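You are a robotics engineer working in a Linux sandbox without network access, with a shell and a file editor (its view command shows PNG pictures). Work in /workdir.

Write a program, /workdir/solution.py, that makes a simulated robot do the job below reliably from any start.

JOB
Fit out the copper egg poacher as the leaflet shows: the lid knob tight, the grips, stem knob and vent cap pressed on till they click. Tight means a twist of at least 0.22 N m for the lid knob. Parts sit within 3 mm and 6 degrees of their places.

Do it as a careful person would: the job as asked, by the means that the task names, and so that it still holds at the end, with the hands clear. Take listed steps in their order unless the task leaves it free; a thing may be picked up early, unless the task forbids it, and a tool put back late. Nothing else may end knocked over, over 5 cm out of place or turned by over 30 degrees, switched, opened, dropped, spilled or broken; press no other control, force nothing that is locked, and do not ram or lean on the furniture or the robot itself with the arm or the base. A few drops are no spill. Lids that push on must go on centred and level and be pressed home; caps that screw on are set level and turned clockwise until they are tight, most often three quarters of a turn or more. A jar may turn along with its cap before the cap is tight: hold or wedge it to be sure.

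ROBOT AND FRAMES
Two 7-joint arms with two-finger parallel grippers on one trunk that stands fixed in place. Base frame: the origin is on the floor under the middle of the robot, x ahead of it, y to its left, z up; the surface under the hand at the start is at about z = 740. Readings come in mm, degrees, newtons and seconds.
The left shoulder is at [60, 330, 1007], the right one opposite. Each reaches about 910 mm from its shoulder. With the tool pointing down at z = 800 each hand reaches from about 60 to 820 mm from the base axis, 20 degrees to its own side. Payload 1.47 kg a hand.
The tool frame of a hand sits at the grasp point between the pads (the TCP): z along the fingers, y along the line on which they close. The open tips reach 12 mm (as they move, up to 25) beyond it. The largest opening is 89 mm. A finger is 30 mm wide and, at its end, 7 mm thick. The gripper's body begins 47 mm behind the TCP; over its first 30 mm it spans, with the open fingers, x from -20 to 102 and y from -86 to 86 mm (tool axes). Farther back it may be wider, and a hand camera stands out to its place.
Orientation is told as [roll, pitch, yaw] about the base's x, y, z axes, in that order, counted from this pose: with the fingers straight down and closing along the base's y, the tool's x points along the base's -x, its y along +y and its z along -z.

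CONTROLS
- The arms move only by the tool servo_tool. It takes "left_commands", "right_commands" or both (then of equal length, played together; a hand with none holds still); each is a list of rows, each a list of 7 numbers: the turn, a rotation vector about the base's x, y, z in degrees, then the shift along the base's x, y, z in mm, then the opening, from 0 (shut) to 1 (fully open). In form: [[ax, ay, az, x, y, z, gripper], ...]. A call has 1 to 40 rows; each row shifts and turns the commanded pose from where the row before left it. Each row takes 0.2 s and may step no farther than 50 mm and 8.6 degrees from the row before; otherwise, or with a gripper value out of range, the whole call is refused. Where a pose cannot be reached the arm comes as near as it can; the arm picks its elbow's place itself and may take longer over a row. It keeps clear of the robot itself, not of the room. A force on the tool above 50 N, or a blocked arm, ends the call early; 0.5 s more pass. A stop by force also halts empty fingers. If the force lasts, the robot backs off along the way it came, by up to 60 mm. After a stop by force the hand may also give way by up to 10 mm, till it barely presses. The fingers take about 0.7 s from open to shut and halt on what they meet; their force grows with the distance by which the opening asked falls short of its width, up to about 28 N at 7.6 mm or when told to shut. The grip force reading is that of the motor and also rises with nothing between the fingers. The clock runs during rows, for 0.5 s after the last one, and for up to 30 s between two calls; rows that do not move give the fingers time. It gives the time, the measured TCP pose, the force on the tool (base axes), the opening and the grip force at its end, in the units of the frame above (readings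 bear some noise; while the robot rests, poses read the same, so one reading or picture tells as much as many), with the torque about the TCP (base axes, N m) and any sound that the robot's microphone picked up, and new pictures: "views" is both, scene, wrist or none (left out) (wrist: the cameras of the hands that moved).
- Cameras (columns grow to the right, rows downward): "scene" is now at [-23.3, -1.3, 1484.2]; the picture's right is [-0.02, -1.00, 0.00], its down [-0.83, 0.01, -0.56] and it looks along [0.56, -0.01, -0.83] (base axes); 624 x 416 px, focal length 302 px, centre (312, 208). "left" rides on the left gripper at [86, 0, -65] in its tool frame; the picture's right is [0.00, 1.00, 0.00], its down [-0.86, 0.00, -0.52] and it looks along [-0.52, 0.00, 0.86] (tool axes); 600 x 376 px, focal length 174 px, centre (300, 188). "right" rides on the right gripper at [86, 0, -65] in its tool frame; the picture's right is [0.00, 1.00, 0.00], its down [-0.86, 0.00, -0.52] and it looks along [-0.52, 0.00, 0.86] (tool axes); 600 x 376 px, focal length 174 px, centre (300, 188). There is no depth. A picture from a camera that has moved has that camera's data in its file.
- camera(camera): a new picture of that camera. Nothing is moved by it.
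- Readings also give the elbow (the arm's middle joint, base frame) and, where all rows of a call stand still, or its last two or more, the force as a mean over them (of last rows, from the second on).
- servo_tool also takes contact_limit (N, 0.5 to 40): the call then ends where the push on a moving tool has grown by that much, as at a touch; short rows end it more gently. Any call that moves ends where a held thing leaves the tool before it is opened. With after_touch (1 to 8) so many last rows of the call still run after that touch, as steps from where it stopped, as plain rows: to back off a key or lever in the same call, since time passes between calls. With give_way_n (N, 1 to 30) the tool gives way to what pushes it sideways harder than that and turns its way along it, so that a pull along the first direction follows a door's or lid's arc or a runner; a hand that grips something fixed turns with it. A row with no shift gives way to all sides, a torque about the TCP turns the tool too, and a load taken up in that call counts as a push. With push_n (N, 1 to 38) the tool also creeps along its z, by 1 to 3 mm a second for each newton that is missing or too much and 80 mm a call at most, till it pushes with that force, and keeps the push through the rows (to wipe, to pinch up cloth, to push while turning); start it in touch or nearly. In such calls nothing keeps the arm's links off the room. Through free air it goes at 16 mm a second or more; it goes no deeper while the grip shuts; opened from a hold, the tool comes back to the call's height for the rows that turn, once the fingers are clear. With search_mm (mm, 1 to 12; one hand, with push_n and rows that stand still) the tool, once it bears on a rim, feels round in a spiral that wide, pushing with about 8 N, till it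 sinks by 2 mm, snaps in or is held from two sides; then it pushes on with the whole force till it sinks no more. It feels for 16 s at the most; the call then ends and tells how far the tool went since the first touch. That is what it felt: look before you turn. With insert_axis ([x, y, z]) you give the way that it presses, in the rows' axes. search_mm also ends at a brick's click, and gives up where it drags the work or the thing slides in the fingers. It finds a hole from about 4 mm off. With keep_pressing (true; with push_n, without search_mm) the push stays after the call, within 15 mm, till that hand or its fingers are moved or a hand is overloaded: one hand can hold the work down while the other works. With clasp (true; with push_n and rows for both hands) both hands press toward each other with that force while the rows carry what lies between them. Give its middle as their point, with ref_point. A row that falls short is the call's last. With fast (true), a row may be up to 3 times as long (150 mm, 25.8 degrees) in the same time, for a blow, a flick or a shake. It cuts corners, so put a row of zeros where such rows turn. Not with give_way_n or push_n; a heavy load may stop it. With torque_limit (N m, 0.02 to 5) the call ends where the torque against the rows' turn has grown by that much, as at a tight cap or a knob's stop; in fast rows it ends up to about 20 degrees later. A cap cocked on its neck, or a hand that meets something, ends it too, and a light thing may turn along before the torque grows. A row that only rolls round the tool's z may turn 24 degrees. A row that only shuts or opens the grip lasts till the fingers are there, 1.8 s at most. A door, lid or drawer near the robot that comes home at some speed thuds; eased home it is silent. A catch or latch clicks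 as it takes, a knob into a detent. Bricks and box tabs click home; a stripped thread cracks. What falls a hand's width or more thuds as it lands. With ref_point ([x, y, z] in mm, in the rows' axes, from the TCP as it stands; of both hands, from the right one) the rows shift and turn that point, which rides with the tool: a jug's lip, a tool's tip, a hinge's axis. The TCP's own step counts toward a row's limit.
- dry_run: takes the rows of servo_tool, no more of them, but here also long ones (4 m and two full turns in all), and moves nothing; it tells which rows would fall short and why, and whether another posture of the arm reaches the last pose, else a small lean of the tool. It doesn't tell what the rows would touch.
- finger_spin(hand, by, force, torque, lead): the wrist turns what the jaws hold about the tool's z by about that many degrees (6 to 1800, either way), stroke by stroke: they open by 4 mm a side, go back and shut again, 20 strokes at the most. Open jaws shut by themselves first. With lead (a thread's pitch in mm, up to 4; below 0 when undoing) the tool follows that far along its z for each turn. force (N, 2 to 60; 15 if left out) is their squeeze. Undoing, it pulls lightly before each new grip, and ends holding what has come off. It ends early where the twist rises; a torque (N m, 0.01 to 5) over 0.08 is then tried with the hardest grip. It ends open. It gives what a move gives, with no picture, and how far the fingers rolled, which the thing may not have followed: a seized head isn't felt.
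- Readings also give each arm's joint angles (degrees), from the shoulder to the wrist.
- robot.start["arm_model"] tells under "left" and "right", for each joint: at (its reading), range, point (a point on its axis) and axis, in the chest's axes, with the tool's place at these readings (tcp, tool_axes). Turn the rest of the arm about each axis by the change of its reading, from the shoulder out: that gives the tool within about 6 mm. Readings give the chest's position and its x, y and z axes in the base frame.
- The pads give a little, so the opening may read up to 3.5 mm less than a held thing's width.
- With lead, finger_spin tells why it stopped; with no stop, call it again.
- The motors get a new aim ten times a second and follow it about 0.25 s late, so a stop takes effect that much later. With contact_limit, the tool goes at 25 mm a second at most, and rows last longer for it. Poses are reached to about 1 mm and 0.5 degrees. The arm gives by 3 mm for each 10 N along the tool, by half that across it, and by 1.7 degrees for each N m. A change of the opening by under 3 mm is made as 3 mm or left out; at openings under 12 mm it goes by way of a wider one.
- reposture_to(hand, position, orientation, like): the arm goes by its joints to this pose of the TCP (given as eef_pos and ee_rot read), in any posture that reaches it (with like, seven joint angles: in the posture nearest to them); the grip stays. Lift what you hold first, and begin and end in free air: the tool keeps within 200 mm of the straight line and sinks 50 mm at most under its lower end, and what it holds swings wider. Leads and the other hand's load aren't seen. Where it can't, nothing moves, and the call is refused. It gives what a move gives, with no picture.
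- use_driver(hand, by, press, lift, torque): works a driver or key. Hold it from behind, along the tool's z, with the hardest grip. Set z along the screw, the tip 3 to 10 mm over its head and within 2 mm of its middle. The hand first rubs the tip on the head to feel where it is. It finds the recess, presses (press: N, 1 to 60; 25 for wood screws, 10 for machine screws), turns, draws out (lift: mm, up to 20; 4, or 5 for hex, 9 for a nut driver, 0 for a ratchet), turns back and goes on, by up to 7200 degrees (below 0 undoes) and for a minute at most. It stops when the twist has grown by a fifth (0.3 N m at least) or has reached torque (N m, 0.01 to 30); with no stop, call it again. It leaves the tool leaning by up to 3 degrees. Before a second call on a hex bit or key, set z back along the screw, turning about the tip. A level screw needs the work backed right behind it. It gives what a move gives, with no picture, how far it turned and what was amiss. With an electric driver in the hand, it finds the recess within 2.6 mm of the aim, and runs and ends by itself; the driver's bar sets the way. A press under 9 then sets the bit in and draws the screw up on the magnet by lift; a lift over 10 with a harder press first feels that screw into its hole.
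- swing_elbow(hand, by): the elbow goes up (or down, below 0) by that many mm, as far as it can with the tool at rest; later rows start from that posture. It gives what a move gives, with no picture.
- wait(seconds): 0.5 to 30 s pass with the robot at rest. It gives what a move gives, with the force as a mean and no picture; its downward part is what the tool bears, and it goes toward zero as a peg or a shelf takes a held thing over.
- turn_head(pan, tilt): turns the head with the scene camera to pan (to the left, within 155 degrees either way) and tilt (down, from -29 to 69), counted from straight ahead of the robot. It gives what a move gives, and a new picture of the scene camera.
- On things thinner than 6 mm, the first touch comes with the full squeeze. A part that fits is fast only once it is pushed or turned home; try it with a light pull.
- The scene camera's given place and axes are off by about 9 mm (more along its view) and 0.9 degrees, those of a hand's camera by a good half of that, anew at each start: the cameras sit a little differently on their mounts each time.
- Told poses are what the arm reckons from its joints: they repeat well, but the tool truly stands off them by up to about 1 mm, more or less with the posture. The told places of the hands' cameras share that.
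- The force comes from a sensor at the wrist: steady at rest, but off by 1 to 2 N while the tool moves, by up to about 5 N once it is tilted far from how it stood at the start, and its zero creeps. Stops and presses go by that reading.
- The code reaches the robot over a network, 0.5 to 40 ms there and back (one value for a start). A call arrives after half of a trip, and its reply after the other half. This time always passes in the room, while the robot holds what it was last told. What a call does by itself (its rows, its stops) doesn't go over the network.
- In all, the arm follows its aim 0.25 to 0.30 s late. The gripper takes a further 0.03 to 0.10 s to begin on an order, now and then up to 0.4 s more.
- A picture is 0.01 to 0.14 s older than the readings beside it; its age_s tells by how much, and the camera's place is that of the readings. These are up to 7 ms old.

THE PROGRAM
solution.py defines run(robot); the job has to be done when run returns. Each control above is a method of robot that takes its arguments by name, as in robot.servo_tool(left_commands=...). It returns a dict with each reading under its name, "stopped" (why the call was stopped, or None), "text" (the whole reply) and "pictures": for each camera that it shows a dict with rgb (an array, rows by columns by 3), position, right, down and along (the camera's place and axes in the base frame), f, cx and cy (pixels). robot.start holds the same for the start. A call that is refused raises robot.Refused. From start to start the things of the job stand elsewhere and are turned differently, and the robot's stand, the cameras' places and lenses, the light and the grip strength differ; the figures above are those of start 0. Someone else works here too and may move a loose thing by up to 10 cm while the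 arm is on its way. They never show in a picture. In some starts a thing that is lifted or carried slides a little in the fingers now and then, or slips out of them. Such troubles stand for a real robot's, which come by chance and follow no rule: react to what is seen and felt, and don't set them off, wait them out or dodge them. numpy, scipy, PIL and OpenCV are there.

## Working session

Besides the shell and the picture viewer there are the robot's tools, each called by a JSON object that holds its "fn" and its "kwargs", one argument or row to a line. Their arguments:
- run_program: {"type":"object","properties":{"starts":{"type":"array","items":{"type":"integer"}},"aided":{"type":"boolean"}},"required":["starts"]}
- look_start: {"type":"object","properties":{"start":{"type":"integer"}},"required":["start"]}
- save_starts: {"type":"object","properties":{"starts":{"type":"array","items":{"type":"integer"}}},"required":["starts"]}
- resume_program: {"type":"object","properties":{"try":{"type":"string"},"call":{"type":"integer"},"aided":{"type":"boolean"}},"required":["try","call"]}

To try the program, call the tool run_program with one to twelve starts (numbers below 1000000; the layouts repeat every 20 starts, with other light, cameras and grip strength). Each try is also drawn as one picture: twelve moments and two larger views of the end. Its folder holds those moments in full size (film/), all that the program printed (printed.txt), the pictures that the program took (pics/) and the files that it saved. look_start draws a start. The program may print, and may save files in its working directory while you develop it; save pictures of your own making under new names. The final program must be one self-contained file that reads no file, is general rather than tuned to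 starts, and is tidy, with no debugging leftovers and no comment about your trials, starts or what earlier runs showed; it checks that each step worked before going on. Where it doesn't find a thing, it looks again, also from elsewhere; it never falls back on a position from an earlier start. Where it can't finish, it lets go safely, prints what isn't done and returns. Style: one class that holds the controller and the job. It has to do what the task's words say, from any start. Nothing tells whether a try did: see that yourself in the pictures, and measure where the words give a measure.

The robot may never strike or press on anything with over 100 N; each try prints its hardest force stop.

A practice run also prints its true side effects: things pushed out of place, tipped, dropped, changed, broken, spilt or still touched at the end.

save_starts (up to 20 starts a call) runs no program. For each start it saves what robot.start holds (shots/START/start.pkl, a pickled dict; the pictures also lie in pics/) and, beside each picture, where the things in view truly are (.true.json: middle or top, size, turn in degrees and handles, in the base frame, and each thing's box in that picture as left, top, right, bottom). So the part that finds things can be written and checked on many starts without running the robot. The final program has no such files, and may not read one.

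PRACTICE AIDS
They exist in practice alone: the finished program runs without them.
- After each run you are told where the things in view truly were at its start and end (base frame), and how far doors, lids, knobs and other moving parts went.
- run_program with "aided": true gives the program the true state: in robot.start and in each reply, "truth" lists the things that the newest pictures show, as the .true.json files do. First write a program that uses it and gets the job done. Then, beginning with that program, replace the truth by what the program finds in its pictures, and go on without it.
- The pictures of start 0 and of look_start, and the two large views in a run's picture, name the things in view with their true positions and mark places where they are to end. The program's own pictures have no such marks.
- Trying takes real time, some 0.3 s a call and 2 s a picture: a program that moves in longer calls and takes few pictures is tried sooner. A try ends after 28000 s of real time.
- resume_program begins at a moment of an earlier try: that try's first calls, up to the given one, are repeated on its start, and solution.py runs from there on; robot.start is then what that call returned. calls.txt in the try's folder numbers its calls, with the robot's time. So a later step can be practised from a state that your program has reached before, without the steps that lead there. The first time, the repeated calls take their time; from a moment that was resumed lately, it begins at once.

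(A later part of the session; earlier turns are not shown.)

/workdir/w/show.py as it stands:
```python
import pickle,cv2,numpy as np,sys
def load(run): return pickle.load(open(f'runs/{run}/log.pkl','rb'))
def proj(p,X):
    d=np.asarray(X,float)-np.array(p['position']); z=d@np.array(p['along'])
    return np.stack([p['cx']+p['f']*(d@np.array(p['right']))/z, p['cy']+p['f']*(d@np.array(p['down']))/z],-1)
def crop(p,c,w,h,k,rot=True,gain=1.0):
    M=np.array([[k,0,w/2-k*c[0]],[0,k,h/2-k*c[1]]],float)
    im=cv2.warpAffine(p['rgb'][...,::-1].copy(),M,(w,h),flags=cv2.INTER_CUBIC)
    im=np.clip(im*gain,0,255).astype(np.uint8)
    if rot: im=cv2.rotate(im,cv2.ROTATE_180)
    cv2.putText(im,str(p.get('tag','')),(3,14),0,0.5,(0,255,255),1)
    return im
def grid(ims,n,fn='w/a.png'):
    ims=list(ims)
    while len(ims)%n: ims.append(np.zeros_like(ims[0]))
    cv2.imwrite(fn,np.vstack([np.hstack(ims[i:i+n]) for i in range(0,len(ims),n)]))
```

{"fn": "run_program", "kwargs": {
  "starts": [101,102,103,105,106,107,108,110,111,112],
  "aided": true
}}

```text
start 101: the program ran to its end; ended at 45 s after 33 calls; force stops 0; side effects: none; picture: runs/018_start101/film.png
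truly, at the start (base frame, mm): copper pan middle [565.0, -20.0, 773.0], turned -90.0 degrees; cup rack middle [637.0, 255.0, 752.0], turned -73.0 degrees; egg cup middle [397.0, 173.0, 761.0], turned -19.0 degrees; egg cup middle [405.0, 290.0, 761.0], turned 7.0 degrees; egg cup middle [560.0, 487.0, 761.0], turned 110.0 degrees; egg cup middle [489.0, 159.0, 761.0], turned 77.0 degrees; copper lid middle [551.0, -304.0, 762.0], turned -94.0 degrees; brass knob collar middle [378.0, -245.0, 744.0], turned 5.0 degrees; side grip middle [392.0, 42.0, 747.0], turned -43.0 degrees; side grip middle [707.0, 47.0, 747.0], turned -148.0 degrees; stem knob middle [587.0, 386.0, 747.0], turned -85.0 degrees; lid knob middle [402.0, -367.0, 753.0], turned -140.0 degrees; vent cap middle [402.0, -105.0, 747.0], turned 154.0 degrees
truly, at the end (base frame, mm): copper pan middle [565.0, -20.0, 773.0], turned -90.0 degrees; cup rack middle [637.0, 255.0, 752.0], turned -73.0 degrees; egg cup middle [397.0, 173.0, 761.0], turned -19.0 degrees; egg cup middle [405.0, 290.0, 761.0], turned 7.0 degrees; egg cup middle [560.0, 487.0, 761.0], turned 110.0 degrees; egg cup middle [489.0, 159.0, 761.0], turned 77.0 degrees; copper lid middle [551.0, -304.0, 762.0], turned -94.0 degrees; brass knob collar middle [378.0, -245.0, 744.0], turned 5.0 degrees; side grip middle [392.0, 42.0, 747.0], turned -43.0 degrees; side grip middle [707.0, 47.0, 747.0], turned -148.0 degrees; stem knob middle [587.0, 386.0, 747.0], turned -85.0 degrees; lid knob middle [402.0, -367.0, 753.0], turned -140.0 degrees; vent cap middle [402.0, -105.0, 747.0], turned 154.0 degrees

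start 102: the program ran to its end; ended at 45 s after 33 calls; force stops 0; side effects: none; picture: runs/018_start102/film.png
truly, at the start (base frame, mm): copper pan middle [464.0, 161.0, 773.0], turned -172.0 degrees; cup rack middle [443.0, 402.0, 752.0], turned -43.0 degrees; egg cup middle [272.0, 352.0, 761.0], turned -7.0 degrees; egg cup middle [243.0, 597.0, 761.0], turned -10.0 degrees; egg cup middle [487.0, 574.0, 761.0], turned 124.0 degrees; egg cup middle [259.0, 434.0, 761.0], turned 177.0 degrees; copper lid middle [484.0, -169.0, 762.0], turned -91.0 degrees; brass knob collar middle [305.0, -155.0, 744.0], turned -53.0 degrees; side grip middle [255.0, 171.0, 747.0], turned 115.0 degrees; side grip middle [318.0, -33.0, 747.0], turned 73.0 degrees; stem knob middle [319.0, 549.0, 747.0], turned 62.0 degrees; lid knob middle [289.0, -266.0, 753.0], turned -157.0 degrees; vent cap middle [217.0, -203.0, 747.0], turned -28.0 degrees; leaflet middle [744.0, 179.0, 873.0], turned -96.0 degrees
truly, at the end (base frame, mm): copper pan middle [464.0, 161.0, 773.0], turned -172.0 degrees; cup rack middle [443.0, 402.0, 752.0], turned -43.0 degrees; egg cup middle [272.0, 352.0, 761.0], turned -7.0 degrees; egg cup middle [243.0, 597.0, 761.0], turned -10.0 degrees; egg cup middle [487.0, 574.0, 761.0], turned 124.0 degrees; egg cup middle [259.0, 434.0, 761.0], turned 177.0 degrees; copper lid middle [484.0, -169.0, 762.0], turned -91.0 degrees; brass knob collar middle [305.0, -155.0, 744.0], turned -53.0 degrees; side grip middle [255.0, 171.0, 747.0], turned 115.0 degrees; side grip middle [318.0, -33.0, 747.0], turned 73.0 degrees; stem knob middle [319.0, 549.0, 747.0], turned 62.0 degrees; lid knob middle [289.0, -266.0, 753.0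], turned -157.0 degrees; vent cap middle [217.0, -203.0, 747.0], turned -28.0 degrees; stitched buffing mop middle [380.0, -640.0, 1111.0], turned -150.0 degrees

start 103: the program ran to its end; ended at 48 s after 33 calls; force stops 0; side effects: none; picture: runs/018_start103/film.png
truly, at the start (base frame, mm): copper pan middle [475.0, 31.0, 773.0], turned -169.0 degrees; cup rack middle [531.0, 399.0, 752.0], turned 78.0 degrees; egg cup middle [490.0, 555.0, 761.0], turned -37.0 degrees; egg cup middle [309.0, 297.0, 761.0], turned 13.0 degrees; egg cup middle [291.0, 403.0, 761.0], turned 97.0 degrees; egg cup middle [384.0, 212.0, 761.0], turned 23.0 degrees; copper lid middle [495.0, -298.0, 762.0], turned 50.0 degrees; brass knob collar middle [316.0, -270.0, 744.0], turned 96.0 degrees; side grip middle [295.0, 84.0, 747.0], turned -28.0 degrees; side grip middle [285.0, -12.0, 747.0], turned -173.0 degrees; stem knob middle [376.0, 324.0, 747.0], turned 152.0 degrees; lid knob middle [298.0, -349.0, 753.0], turned -95.0 degrees; vent cap middle [588.0, -141.0, 747.0], turned 58.0 degrees; leaflet middle [785.0, 95.0, 873.0], turned -90.0 degrees
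truly, at the end (base frame, mm): copper pan middle [475.0, 31.0, 773.0], turned -169.0 degrees; cup rack middle [531.0, 399.0, 752.0], turned 78.0 degrees; egg cup middle [490.0, 555.0, 761.0], turned -37.0 degrees; egg cup middle [309.0, 297.0, 761.0], turned 13.0 degrees; egg cup middle [291.0, 403.0, 761.0], turned 97.0 degrees; egg cup middle [384.0, 212.0, 761.0], turned 23.0 degrees; copper lid middle [495.0, -298.0, 762.0], turned 50.0 degrees; brass knob collar middle [316.0, -270.0, 744.0], turned 96.0 degrees; side grip middle [295.0, 84.0, 747.0], turned -28.0 degrees; side grip middle [285.0, -12.0, 747.0], turned -173.0 degrees; stem knob middle [376.0, 324.0, 747.0], turned 152.0 degrees; lid knob middle [298.0, -349.0, 753.0], turned -95.0 degrees; vent cap middle [588.0, -141.0, 747.0], turned 58.0 degrees

start 105: the program ran to its end; ended at 47 s after 33 calls; force stops 0; side effects: none; picture: runs/018_start105/film.png
truly, at the start (base frame, mm): copper pan middle [415.0, -70.0, 773.0], turned -90.0 degrees; cup rack middle [498.0, 192.0, 752.0], turned 22.0 degrees; egg cup middle [256.0, -44.0, 761.0], turned -72.0 degrees; egg cup middle [503.0, 381.0, 761.0], turned 89.0 degrees; egg cup middle [290.0, 401.0, 761.0], turned 76.0 degrees; egg cup middle [297.0, 189.0, 761.0], turned -18.0 degrees; copper lid middle [397.0, -391.0, 762.0], turned -4.0 degrees; brass knob collar middle [240.0, -260.0, 744.0], turned 78.0 degrees; side grip middle [574.0, -58.0, 747.0], turned -97.0 degrees; side grip middle [571.0, -195.0, 747.0], turned 43.0 degrees; stem knob middle [333.0, 258.0, 747.0], turned -3.0 degrees; lid knob middle [241.0, -443.0, 753.0], turned 115.0 degrees; vent cap middle [339.0, -267.0, 747.0], turned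 177.0 degrees; leaflet middle [737.0, -125.0, 873.0], turned -92.0 degrees
truly, at the end (base frame, mm): copper pan middle [415.0, -70.0, 773.0], turned -90.0 degrees; cup rack middle [498.0, 192.0, 752.0], turned 22.0 degrees; egg cup middle [256.0, -44.0, 761.0], turned -72.0 degrees; egg cup middle [503.0, 381.0, 761.0], turned 89.0 degrees; egg cup middle [290.0, 401.0, 761.0], turned 76.0 degrees; egg cup middle [297.0, 189.0, 761.0], turned -18.0 degrees; copper lid middle [397.0, -391.0, 762.0], turned -4.0 degrees; brass knob collar middle [240.0, -260.0, 744.0], turned 78.0 degrees; side grip middle [574.0, -58.0, 747.0], turned -97.0 degrees; side grip middle [571.0, -195.0, 747.0], turned 43.0 degrees; stem knob middle [333.0, 258.0, 747.0], turned -3.0 degrees; lid knob middle [241.0, -443.0, 753.0], turned 115.0 degrees; vent cap middle [339.0, -267.0, 747.0], turned 177.0 degrees

start 106: the program ran to its end; ended at 48 s after 33 calls; force stops 0; side effects: none; picture: runs/018_start106/film.png
truly, at the start (base frame, mm): copper pan middle [487.0, 40.0, 773.0], turned 84.0 degrees; cup rack middle [665.0, 324.0, 752.0], turned -178.0 degrees; egg cup middle [422.0, 279.0, 761.0], turned -145.0 degrees; egg cup middle [403.0, 374.0, 761.0], turned -65.0 degrees; egg cup middle [315.0, 306.0, 761.0], turned -1.0 degrees; egg cup middle [319.0, 173.0, 761.0], turned 120.0 degrees; copper lid middle [505.0, -270.0, 762.0], turned -10.0 degrees; brass knob collar middle [290.0, -225.0, 744.0], turned -129.0 degrees; side grip middle [331.0, 51.0, 747.0], turned 151.0 degrees; side grip middle [285.0, -112.0, 747.0], turned -60.0 degrees; stem knob middle [334.0, 463.0, 747.0], turned -106.0 degrees; lid knob middle [339.0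, -319.0, 753.0], turned 54.0 degrees; vent cap middle [284.0, -442.0, 747.0], turned 107.0 degrees; leaflet middle [744.0, -67.0, 873.0], turned -90.0 degrees
truly, at the end (base frame, mm): copper pan middle [487.0, 40.0, 773.0], turned 84.0 degrees; cup rack middle [665.0, 324.0, 752.0], turned -178.0 degrees; egg cup middle [422.0, 279.0, 761.0], turned -145.0 degrees; egg cup middle [403.0, 374.0, 761.0], turned -65.0 degrees; egg cup middle [315.0, 306.0, 761.0], turned -1.0 degrees; egg cup middle [319.0, 173.0, 761.0], turned 120.0 degrees; copper lid middle [505.0, -270.0, 762.0], turned -10.0 degrees; brass knob collar middle [290.0, -225.0, 744.0], turned -129.0 degrees; side grip middle [331.0, 51.0, 747.0], turned 151.0 degrees; side grip middle [285.0, -112.0, 747.0], turned -60.0 degrees; stem knob middle [334.0, 463.0, 747.0], turned -106.0 degrees; lid knob middle [339.0, -319.0, 753.0], turned 54.0 degrees; vent cap middle [284.0, -442.0, 747.0], turned 107.0 degrees

start 107: the program ran to its end; ended at 50 s after 33 calls; force stops 0; side effects: none; picture: runs/018_start107/film.png
truly, at the start (base frame, mm): copper pan middle [517.0, -90.0, 773.0], turned -90.0 degrees; cup rack middle [720.0, 253.0, 752.0], turned -94.0 degrees; egg cup middle [398.0, 162.0, 761.0], turned -11.0 degrees; egg cup middle [356.0, 9.0, 761.0], turned 86.0 degrees; egg cup middle [499.0, 444.0, 761.0], turned 128.0 degrees; egg cup middle [678.0, -38.0, 761.0], turned 5.0 degrees; copper lid middle [598.0, -362.0, 762.0], turned 91.0 degrees; brass knob collar middle [399.0, -453.0, 744.0], turned 112.0 degrees; side grip middle [537.0, 179.0, 747.0], turned -49.0 degrees; side grip middle [505.0, 94.0, 747.0], turned -120.0 degrees; stem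 knob middle [606.0, 102.0, 747.0], turned -43.0 degrees; lid knob middle [330.0, -290.0, 753.0], turned 174.0 degrees; vent cap middle [345.0, -381.0, 747.0], turned -166.0 degrees
truly, at the end (base frame, mm): copper pan middle [517.0, -90.0, 773.0], turned -90.0 degrees; cup rack middle [720.0, 253.0, 752.0], turned -94.0 degrees; egg cup middle [398.0, 162.0, 761.0], turned -11.0 degrees; egg cup middle [356.0, 9.0, 761.0], turned 86.0 degrees; egg cup middle [499.0, 444.0, 761.0], turned 128.0 degrees; egg cup middle [678.0, -38.0, 761.0], turned 5.0 degrees; copper lid middle [598.0, -362.0, 762.0], turned 91.0 degrees; brass knob collar middle [399.0, -453.0, 744.0], turned 112.0 degrees; side grip middle [537.0, 179.0, 747.0], turned -49.0 degrees; side grip middle [505.0, 94.0, 747.0], turned -120.0 degrees; stem knob middle [606.0, 102.0, 747.0], turned -43.0 degrees; lid knob middle [330.0, -290.0, 753.0], turned 174.0 degrees; vent cap middle [345.0, -381.0, 747.0], turned -166.0 degrees

start 108: the program ran to its end; ended at 48 s after 33 calls; force stops 0; side effects: none; picture: runs/018_start108/film.png
truly, at the start (base frame, mm): copper pan middle [410.0, -32.0, 773.0], turned -90.0 degrees; cup rack middle [510.0, 211.0, 752.0], turned -85.0 degrees; egg cup middle [330.0, 258.0, 761.0], turned -53.0 degrees; egg cup middle [441.0, 438.0, 761.0], turned -145.0 degrees; egg cup middle [313.0, 355.0, 761.0], turned -81.0 degrees; egg cup middle [260.0, 148.0, 761.0], turned 39.0 degrees; copper lid middle [525.0, -339.0, 762.0], turned 73.0 degrees; brass knob collar middle [249.0, 20.0, 744.0], turned -74.0 degrees; side grip middle [555.0, 7.0, 747.0], turned 94.0 degrees; side grip middle [240.0, -49.0, 747.0], turned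 -99.0 degrees; stem knob middle [221.0, 287.0, 747.0], turned -139.0 degrees; lid knob middle [341.0, -355.0, 753.0], turned -125.0 degrees; vent cap middle [277.0, -205.0, 747.0], turned -174.0 degrees; leaflet middle [734.0, 14.0, 873.0], turned -95.0 degrees
truly, at the end (base frame, mm): copper pan middle [410.0, -32.0, 773.0], turned -90.0 degrees; cup rack middle [510.0, 211.0, 752.0], turned -85.0 degrees; egg cup middle [330.0, 258.0, 761.0], turned -53.0 degrees; egg cup middle [441.0, 438.0, 761.0], turned -145.0 degrees; egg cup middle [313.0, 355.0, 761.0], turned -81.0 degrees; egg cup middle [260.0, 148.0, 761.0], turned 39.0 degrees; copper lid middle [525.0, -339.0, 762.0], turned 73.0 degrees; brass knob collar middle [249.0, 20.0, 744.0], turned -74.0 degrees; side grip middle [555.0, 7.0, 747.0], turned 94.0 degrees; side grip middle [240.0, -49.0, 747.0], turned -99.0 degrees; stem knob middle [221.0, 287.0, 747.0], turned -139.0 degrees; lid knob middle [341.0, -355.0, 753.0], turned -125.0 degrees; vent cap middle [277.0, -205.0, 747.0], turned -174.0 degrees

start 110: the program ran to its end; ended at 44 s after 33 calls; force stops 0; side effects: none; picture: runs/018_start110/film.png
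truly, at the start (base frame, mm): copper pan middle [401.0, 31.0, 773.0], turned -92.0 degrees; cup rack middle [509.0, 451.0, 752.0], turned 82.0 degrees; egg cup middle [243.0, 115.0, 761.0], turned 155.0 degrees; egg cup middle [341.0, 368.0, 761.0], turned 140.0 degrees; egg cup middle [557.0, 283.0, 761.0], turned -78.0 degrees; egg cup middle [322.0, 238.0, 761.0], turned -79.0 degrees; copper lid middle [530.0, -343.0, 762.0], turned -44.0 degrees; brass knob collar middle [464.0, -136.0, 744.0], turned 179.0 degrees; side grip middle [243.0, 342.0, 747.0], turned 64.0 degrees; side grip middle [336.0, -414.0, 747.0], turned -16.0 degrees; stem knob middle [552.0, 134.0, 747.0], turned -172.0 degrees; lid knob middle [236.0, -216.0, 753.0], turned -174.0 degrees; vent cap middle [211.0, -323.0, 747.0], turned -19.0 degrees; leaflet middle [742.0, 26.0, 873.0], turned -92.0 degrees
truly, at the end (base frame, mm): copper pan middle [401.0, 31.0, 773.0], turned -92.0 degrees; cup rack middle [509.0, 451.0, 752.0], turned 82.0 degrees; egg cup middle [243.0, 115.0, 761.0], turned 155.0 degrees; egg cup middle [341.0, 368.0, 761.0], turned 140.0 degrees; egg cup middle [557.0, 283.0, 761.0], turned -78.0 degrees; egg cup middle [322.0, 238.0, 761.0], turned -79.0 degrees; copper lid middle [530.0, -343.0, 762.0], turned -44.0 degrees; brass knob collar middle [464.0, -136.0, 744.0], turned 179.0 degrees; side grip middle [243.0, 342.0, 747.0], turned 64.0 degrees; side grip middle [336.0, -414.0, 747.0], turned -16.0 degrees; stem knob middle [552.0, 134.0, 747.0], turned -172.0 degrees; lid knob middle [236.0, -216.0, 753.0], turned -174.0 degrees; vent cap middle [211.0, -323.0, 747.0], turned -19.0 degrees; stitched buffing mop middle [580.0, -740.0, 1111.0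], turned 170.0 degrees

start 111: the program ran to its end; ended at 47 s after 33 calls; force stops 0; side effects: none; picture: runs/018_start111/film.png
truly, at the start (base frame, mm): copper pan middle [406.0, -80.0, 773.0], turned -92.0 degrees; cup rack middle [478.0, 219.0, 752.0], turned -98.0 degrees; egg cup middle [249.0, -116.0, 761.0], turned 82.0 degrees; egg cup middle [282.0, 205.0, 761.0], turned 12.0 degrees; egg cup middle [308.0, 359.0, 761.0], turned 111.0 degrees; egg cup middle [322.0, 110.0, 761.0], turned 64.0 degrees; copper lid middle [586.0, -415.0, 762.0], turned 75.0 degrees; brass knob collar middle [363.0, -264.0, 744.0], turned 13.0 degrees; side grip middle [263.0, 16.0, 747.0], turned -78.0 degrees; side grip middle [553.0, -195.0, 747.0], turned 1.0 degrees; stem knob middle [213.0, 290.0, 747.0], turned -175.0 degrees; lid knob middle [258.0, -187.0, 753.0], turned -83.0 degrees; vent cap middle [395.0, -383.0, 747.0], turned 84.0 degrees; leaflet middle [701.0, 18.0, 873.0], turned -90.0 degrees
truly, at the end (base frame, mm): copper pan middle [406.0, -80.0, 773.0], turned -92.0 degrees; cup rack middle [478.0, 219.0, 752.0], turned -98.0 degrees; egg cup middle [249.0, -116.0, 761.0], turned 82.0 degrees; egg cup middle [282.0, 205.0, 761.0], turned 12.0 degrees; egg cup middle [308.0, 359.0, 761.0], turned 111.0 degrees; egg cup middle [322.0, 110.0, 761.0], turned 64.0 degrees; copper lid middle [586.0, -415.0, 762.0], turned 75.0 degrees; brass knob collar middle [363.0, -264.0, 744.0], turned 13.0 degrees; side grip middle [263.0, 16.0, 747.0], turned -78.0 degrees; side grip middle [553.0, -195.0, 747.0], turned 1.0 degrees; stem knob middle [213.0, 290.0, 747.0], turned -175.0 degrees; lid knob middle [258.0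, -187.0, 753.0], turned -83.0 degrees; vent cap middle [395.0, -383.0, 747.0], turned 84.0 degrees

start 112: the program ran to its end; ended at 48 s after 33 calls; force stops 0; side effects: none; picture: runs/018_start112/film.png
truly, at the start (base frame, mm): copper pan middle [465.0, 30.0, 773.0], turned -90.0 degrees; cup rack middle [588.0, 306.0, 752.0], turned -97.0 degrees; egg cup middle [390.0, 545.0, 761.0], turned 141.0 degrees; egg cup middle [419.0, 232.0, 761.0], turned 8.0 degrees; egg cup middle [308.0, 423.0, 761.0], turned -58.0 degrees; egg cup middle [606.0, 87.0, 761.0], turned -60.0 degrees; copper lid middle [524.0, -301.0, 762.0], turned -78.0 degrees; brass knob collar middle [405.0, -459.0, 744.0], turned 154.0 degrees; side grip middle [324.0, 12.0, 747.0], turned 97.0 degrees; side grip middle [280.0, -190.0, 747.0], turned 153.0 degrees; stem knob middle [394.0, 395.0, 747.0], turned 56.0 degrees; lid knob middle [300.0, -51.0, 753.0], turned 177.0 degrees; vent cap middle [340.0, -190.0, 747.0], turned 166.0 degrees; leaflet middle [785.0, -90.0, 873.0], turned -82.0 degrees
truly, at the end (base frame, mm): copper pan middle [465.0, 30.0, 773.0], turned -90.0 degrees; cup rack middle [588.0, 306.0, 752.0], turned -97.0 degrees; egg cup middle [390.0, 545.0, 761.0], turned 141.0 degrees; egg cup middle [419.0, 232.0, 761.0], turned 8.0 degrees; egg cup middle [308.0, 423.0, 761.0], turned -58.0 degrees; egg cup middle [606.0, 87.0, 761.0], turned -60.0 degrees; copper lid middle [524.0, -301.0, 762.0], turned -78.0 degrees; brass knob collar middle [405.0, -459.0, 744.0], turned 154.0 degrees; side grip middle [324.0, 12.0, 747.0], turned 97.0 degrees; side grip middle [280.0, -190.0, 747.0], turned 153.0 degrees; stem knob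 middle [394.0, 395.0, 747.0], turned 56.0 degrees; lid knob middle [300.0, -51.0, 753.0], turned 177.0 degrees; vent cap middle [340.0, -190.0, 747.0], turned 166.0 degrees
```

```bash
cd /workdir; cat > w/t.py <<'E'
import sys,glob; sys.path.insert(0,'w')
from show import *
ims=[]
for r in ('018_start107','018_start110','018_start103'):
    L=load(r)
    for i in (0,2,6,9): ims.append(crop(L[i],(L[i]['cx'],L[i]['cy']),600,376,1,rot=i>0))
grid([ims[i] for i in (0,4,8,1,5,9,2,6,10,3,7,11)],3)
E
python w/t.py
```

```text
(no output)
```

View /workdir/w/a.png

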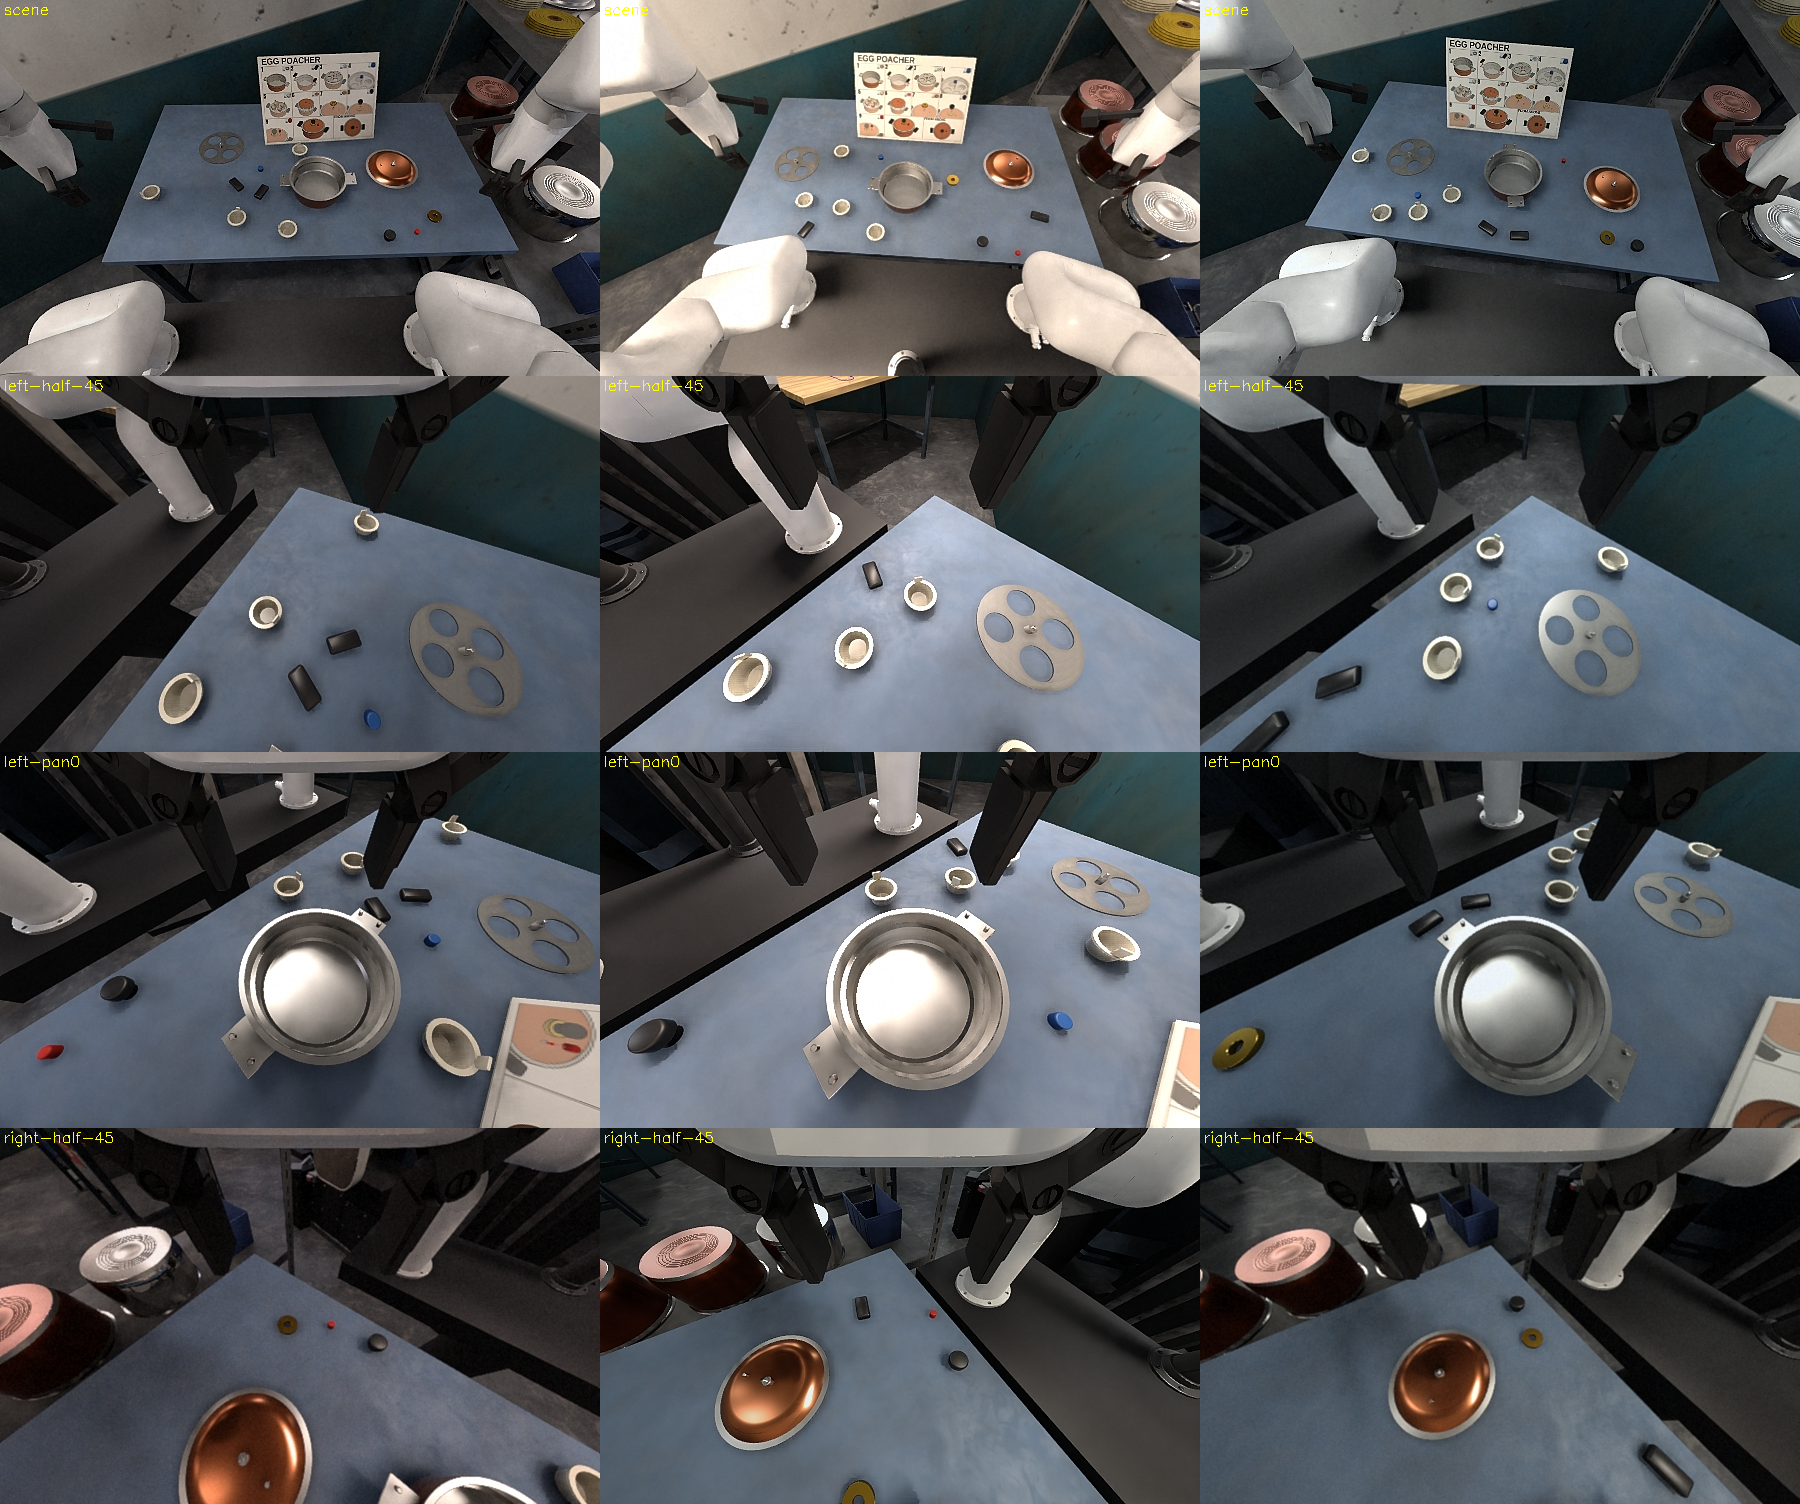

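```bash
cd /workdir; cat > w/t.py <<'E'
import sys,glob; sys.path.insert(0,'w')
from show import *
import matplotlib; matplotlib.use('Agg')
import matplotlib.pyplot as plt
S={}
spots={'copper pan':[(88,66),(40,3)],'cup rack':[(78,2),(15,2)],'egg cup':[(25,25),(8,10)],'copper lid':[(55,18),(87,7)],'brass knob collar':[(14,9)],'side grip':[(5,15)],'stem knob':[(3,14)],'lid knob':[(7,26)],'vent cap':[(1,14)]}
for r in sorted(glob.glob('runs/01[68]_*')):
    L=load(r[5:]); tc={}
    for p in L:
        im=p['rgb'].astype(np.float32); T=p['truth']
        X=np.stack(np.meshgrid(np.arange(200,760,15),np.arange(-450,450,15),740),-1).reshape(-1,3)
        d=(X-p['position'])@p['along']; uv=proj(p,X[d>50]).round().astype(int); H,W=im.shape[:2]
        uv=uv[(uv[:,0]>=0)&(uv[:,0]<W)&(uv[:,1]>=0)&(uv[:,1]<H)]; c=im[uv[:,1],uv[:,0]]
        b=(c[:,2]-c[:,0])/(c[:,2]+c[:,0]+10); c=c[(b>0.08)]
        t=np.median(np.log(c+8),0); tc.setdefault(p['cam'],[]).append(np.exp(t)-8)
        f=lambda c:(lambda d:np.c_[d[:,0]-d[:,1],d[:,2]-d[:,1],d[:,1]])(np.log(c+8)-t)
        S.setdefault('table',[]).append(f(c[::12]))
        if p['cam']=='scene': continue
        for th in T:
            for k,(rad,z) in enumerate(spots.get(th['name'],[])):
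                a=np.linspace(0,6.28,8); X=np.c_[th['centre'][0]+rad*np.cos(a),th['centre'][1]+rad*np.sin(a),740+z+0*a]
                b=th['box']; uv=proj(p,X); uv+=np.array([b[0]+b[2],b[1]+b[3]])/2-proj(p,np.array(th['centre'])) if rad<30 else 0
                uv=uv.round().astype(int); uv=uv[(uv[:,0]>=20)&(uv[:,0]<W-20)&(uv[:,1]>=10)&(uv[:,1]<215)]
                if rad<60 and (th['name'],k)!=('cup rack',1): S.setdefault(th['name']+str(k),[]).append(f(im[uv[:,1],uv[:,0]]))
                elif th['name']=='cup rack': S.setdefault('rack',[]).append(f(im[uv[:,1],uv[:,0]]))
    print(r,{k:(np.round(np.median(v,0)).astype(int).tolist(),np.round(np.ptp(np.log(v),axis=0).max(),2)) for k,v in tc.items()})
fig,ax=plt.subplots(1,2,figsize=(16,8))
for k,v in S.items():
    v=np.vstack(v); v=v[::max(1,len(v)//700)]; ax[0].plot(v[:,0],v[:,1],'.',ms=3,label=k); ax[1].plot(v[:,0]-v[:,1],v[:,2],'.',ms=3)
ax[0].legend(markerscale=4); ax[0].grid(); ax[1].grid(); plt.tight_layout(); plt.savefig('w/a.png',dpi=90)
E
python w/t.py
```

```text
Traceback (most recent call last):
  File "/workdir/w/t.py", line 3, in <module>
    import matplotlib; matplotlib.use('Agg')
    ^^^^^^^^^^^^^^^^^
ModuleNotFoundError: No module named 'matplotlib'
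```

```bash
cd /workdir; python - <<'E'
s=open('w/t.py').read()
s=s.replace("import matplotlib; matplotlib.use('Agg')\nimport matplotlib.pyplot as plt\n","")
s=s[:s.index("fig,ax")]+'''
im=np.full((800,1600,3),255,np.uint8); cols=[(255,128,0),(0,0,0),(128,128,128),(0,200,0),(0,120,0),(0,100,220),(0,220,220),(200,0,200),(255,0,0),(120,0,120),(0,0,255),(90,90,0)]
for g in np.arange(-2,2.01,.5):
    for o in (0,800):
        cv2.line(im,(int(o+300+200*g),0),(int(o+300+200*g),800),(220,220,220) if g else (0,0,0))
    cv2.line(im,(0,int(300-200*g)),(1600,int(300-200*g)),(220,220,220) if g else (0,0,0))
for i,(k,v) in enumerate(S.items()):
    v=np.vstack(v); print(k,np.percentile(v,[5,50,95],axis=0).T.round(2).tolist()); v=v[::max(1,len(v)//500)]
    cv2.putText(im,k,(5,560+20*i),0,.5,cols[i],1)
    for a,b,l in v:
        cv2.circle(im,(int(300+200*a),int(300-200*b)),1,cols[i],-1); cv2.circle(im,(int(1100+200*(a-b)),int(300-200*l)),1,cols[i],-1)
cv2.imwrite('w/a.png',im)
'''
open('w/t.py','w').write(s)
E
python w/t.py
```

```text
Traceback (most recent call last):
  File "/workdir/w/t.py", line 20, in <module>
    b=th['box']; uv=proj(p,X); uv+=np.array([b[0]+b[2],b[1]+b[3]])/2-proj(p,np.array(th['centre'])) if rad<30 else 0
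      ~~^^^^^^^
KeyError: 'box'
```

View /workdir/w/a.png

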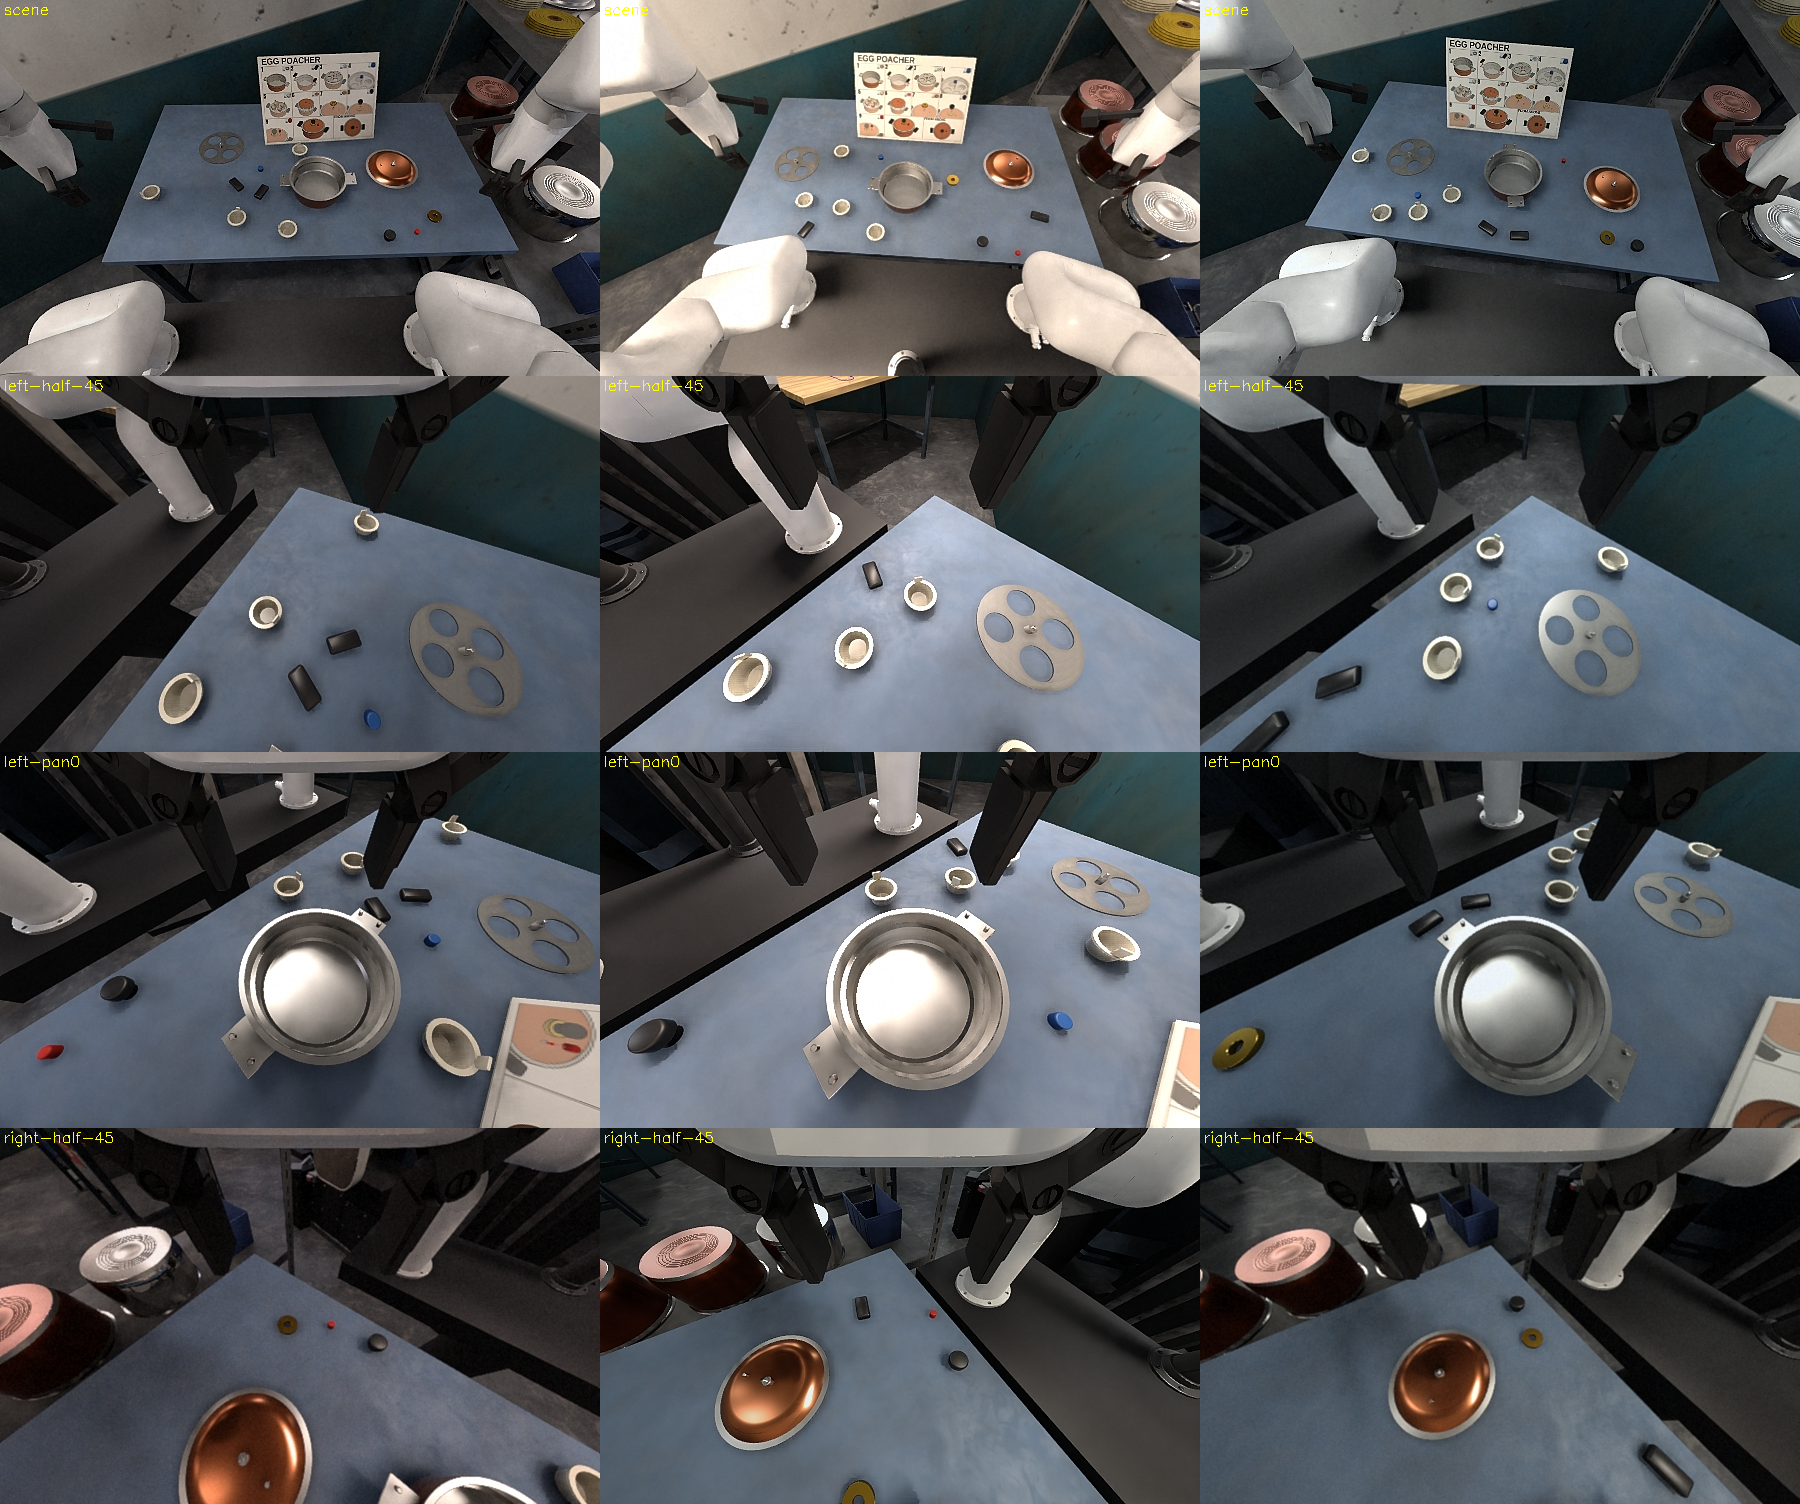

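```bash
cd /workdir; python - <<'E'
s=open('w/t.py').read()
s=s.replace("b=th['box']; uv=proj(p,X); uv+=np.array([b[0]+b[2],b[1]+b[3]])/2-proj(p,np.array(th['centre'])) if rad<30 else 0","uv=proj(p,X)\n                if np.hypot(*(X[0]-p['position'])[:2])>300: continue\n                if rad<4:\n                    c=uv.mean(0).round().astype(int)\n                    if not(20<c[0]<580 and 20<c[1]<215): continue\n                    q=f(cv2.blur(im,(3,3))[c[1]-8:c[1]+9,c[0]-8:c[0]+9].reshape(-1,3)); S.setdefault(th['name'],[]).append(q[np.argsort(-abs(q[:,0]))[:8]]); continue")
open('w/t.py','w').write(s)
E
python w/t.py
```

```text
runs/016_start0 {'scene': ([93, 111, 131], np.float32(0.0)), 'left': ([93, 106, 122], np.float32(0.16)), 'right': ([94, 107, 123], np.float32(0.11))}
runs/016_start9 {'scene': ([75, 88, 111], np.float32(0.0)), 'left': ([77, 93, 114], np.float32(0.46)), 'right': ([66, 80, 101], np.float32(0.67))}
runs/018_start101 {'scene': ([107, 125, 146], np.float32(0.0)), 'left': ([121, 137, 153], np.float32(0.21)), 'right': ([114, 127, 143], np.float32(0.19))}
runs/018_start102 {'scene': ([77, 88, 104], np.float32(0.0)), 'left': ([88, 96, 108], np.float32(0.32)), 'right': ([80, 90, 103], np.float32(0.28))}
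runs/018_start103 {'scene': ([72, 86, 102], np.float32(0.0)), 'left': ([82, 98, 115], np.float32(0.21)), 'right': ([86, 98, 110], np.float32(0.24))}
runs/018_start105 {'scene': ([74, 87, 102], np.float32(0.0)), 'left': ([76, 89, 105], np.float32(0.24)), 'right': ([69, 80, 93], np.float32(0.1))}
runs/018_start106 {'scene': ([95, 108, 127], np.float32(0.0)), 'left': ([90, 105, 124], np.float32(0.28)), 'right': ([92, 105, 124], np.float32(0.16))}
runs/018_start107 {'scene': ([75, 85, 98], np.float32(0.0)), 'left': ([91, 101, 116], np.float32(0.14)), 'right': ([86, 92, 105], np.float32(0.14))}
runs/018_start108 {'scene': ([96, 111, 130], np.float32(0.0)), 'left': ([95, 107, 125], np.float32(0.26)), 'right': ([93, 108, 128], np.float32(0.16))}
runs/018_start110 {'scene': ([109, 118, 131], np.float32(0.0)), 'left': ([133, 144, 161], np.float32(0.18)), 'right': ([98, 110, 122], np.float32(0.2))}
runs/018_start111 {'scene': ([90, 107, 121], np.float32(0.0)), 'left': ([92, 108, 125], np.float32(0.22)), 'right': ([84, 101, 118], np.float32(0.14))}
runs/018_start112 {'scene': ([90, 106, 130], np.float32(0.0)), 'left': ([86, 104, 124], np.float32(0.29)), 'right': ([85, 100, 115], np.float32(0.16))}
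table [[-0.04, 0.0, 0.05], [-0.04, -0.0, 0.03], [-0.75, 0.0, 0.22]]
egg cup0 [[0.0, 0.15, 0.2], [-0.3, -0.21, 0.0], [-0.38, 0.31, 0.86]]
egg cup1 [[0.13, 0.18, 0.2], [-0.31, -0.25, -0.17], [-0.32, 0.25, 0.76]]
side grip0 [[0.07, 0.15, 0.2], [-0.18, -0.14, -0.04], [-1.17, -0.7, 0.17]]
copper pan1 [[0.11, 0.14, 0.18], [-0.21, -0.17, -0.13], [-0.06, 0.19, 0.82]]
rack [[0.04, 0.15, 0.17], [-0.21, -0.17, -0.04], [-0.22, 0.08, 0.66]]
brass knob collar0 [[0.1, 0.35, 0.44], [-1.38, -0.98, -0.14], [-0.93, -0.18, 0.91]]
stem knob [[-0.6, -0.38, 0.09], [-0.1, 0.35, 0.49], [-1.12, -0.56, 0.02]]
lid knob0 [[0.07, 0.15, 0.2], [-0.18, -0.14, -0.04], [-1.11, -0.78, 0.15]]
vent cap [[1.06, 1.32, 1.65], [-0.3, -0.21, -0.08], [-1.86, -1.13, -0.51]]
copper lid0 [[0.51, 0.7, 0.8], [-0.75, -0.64, -0.45], [-1.3, -0.59, 0.48]]
```

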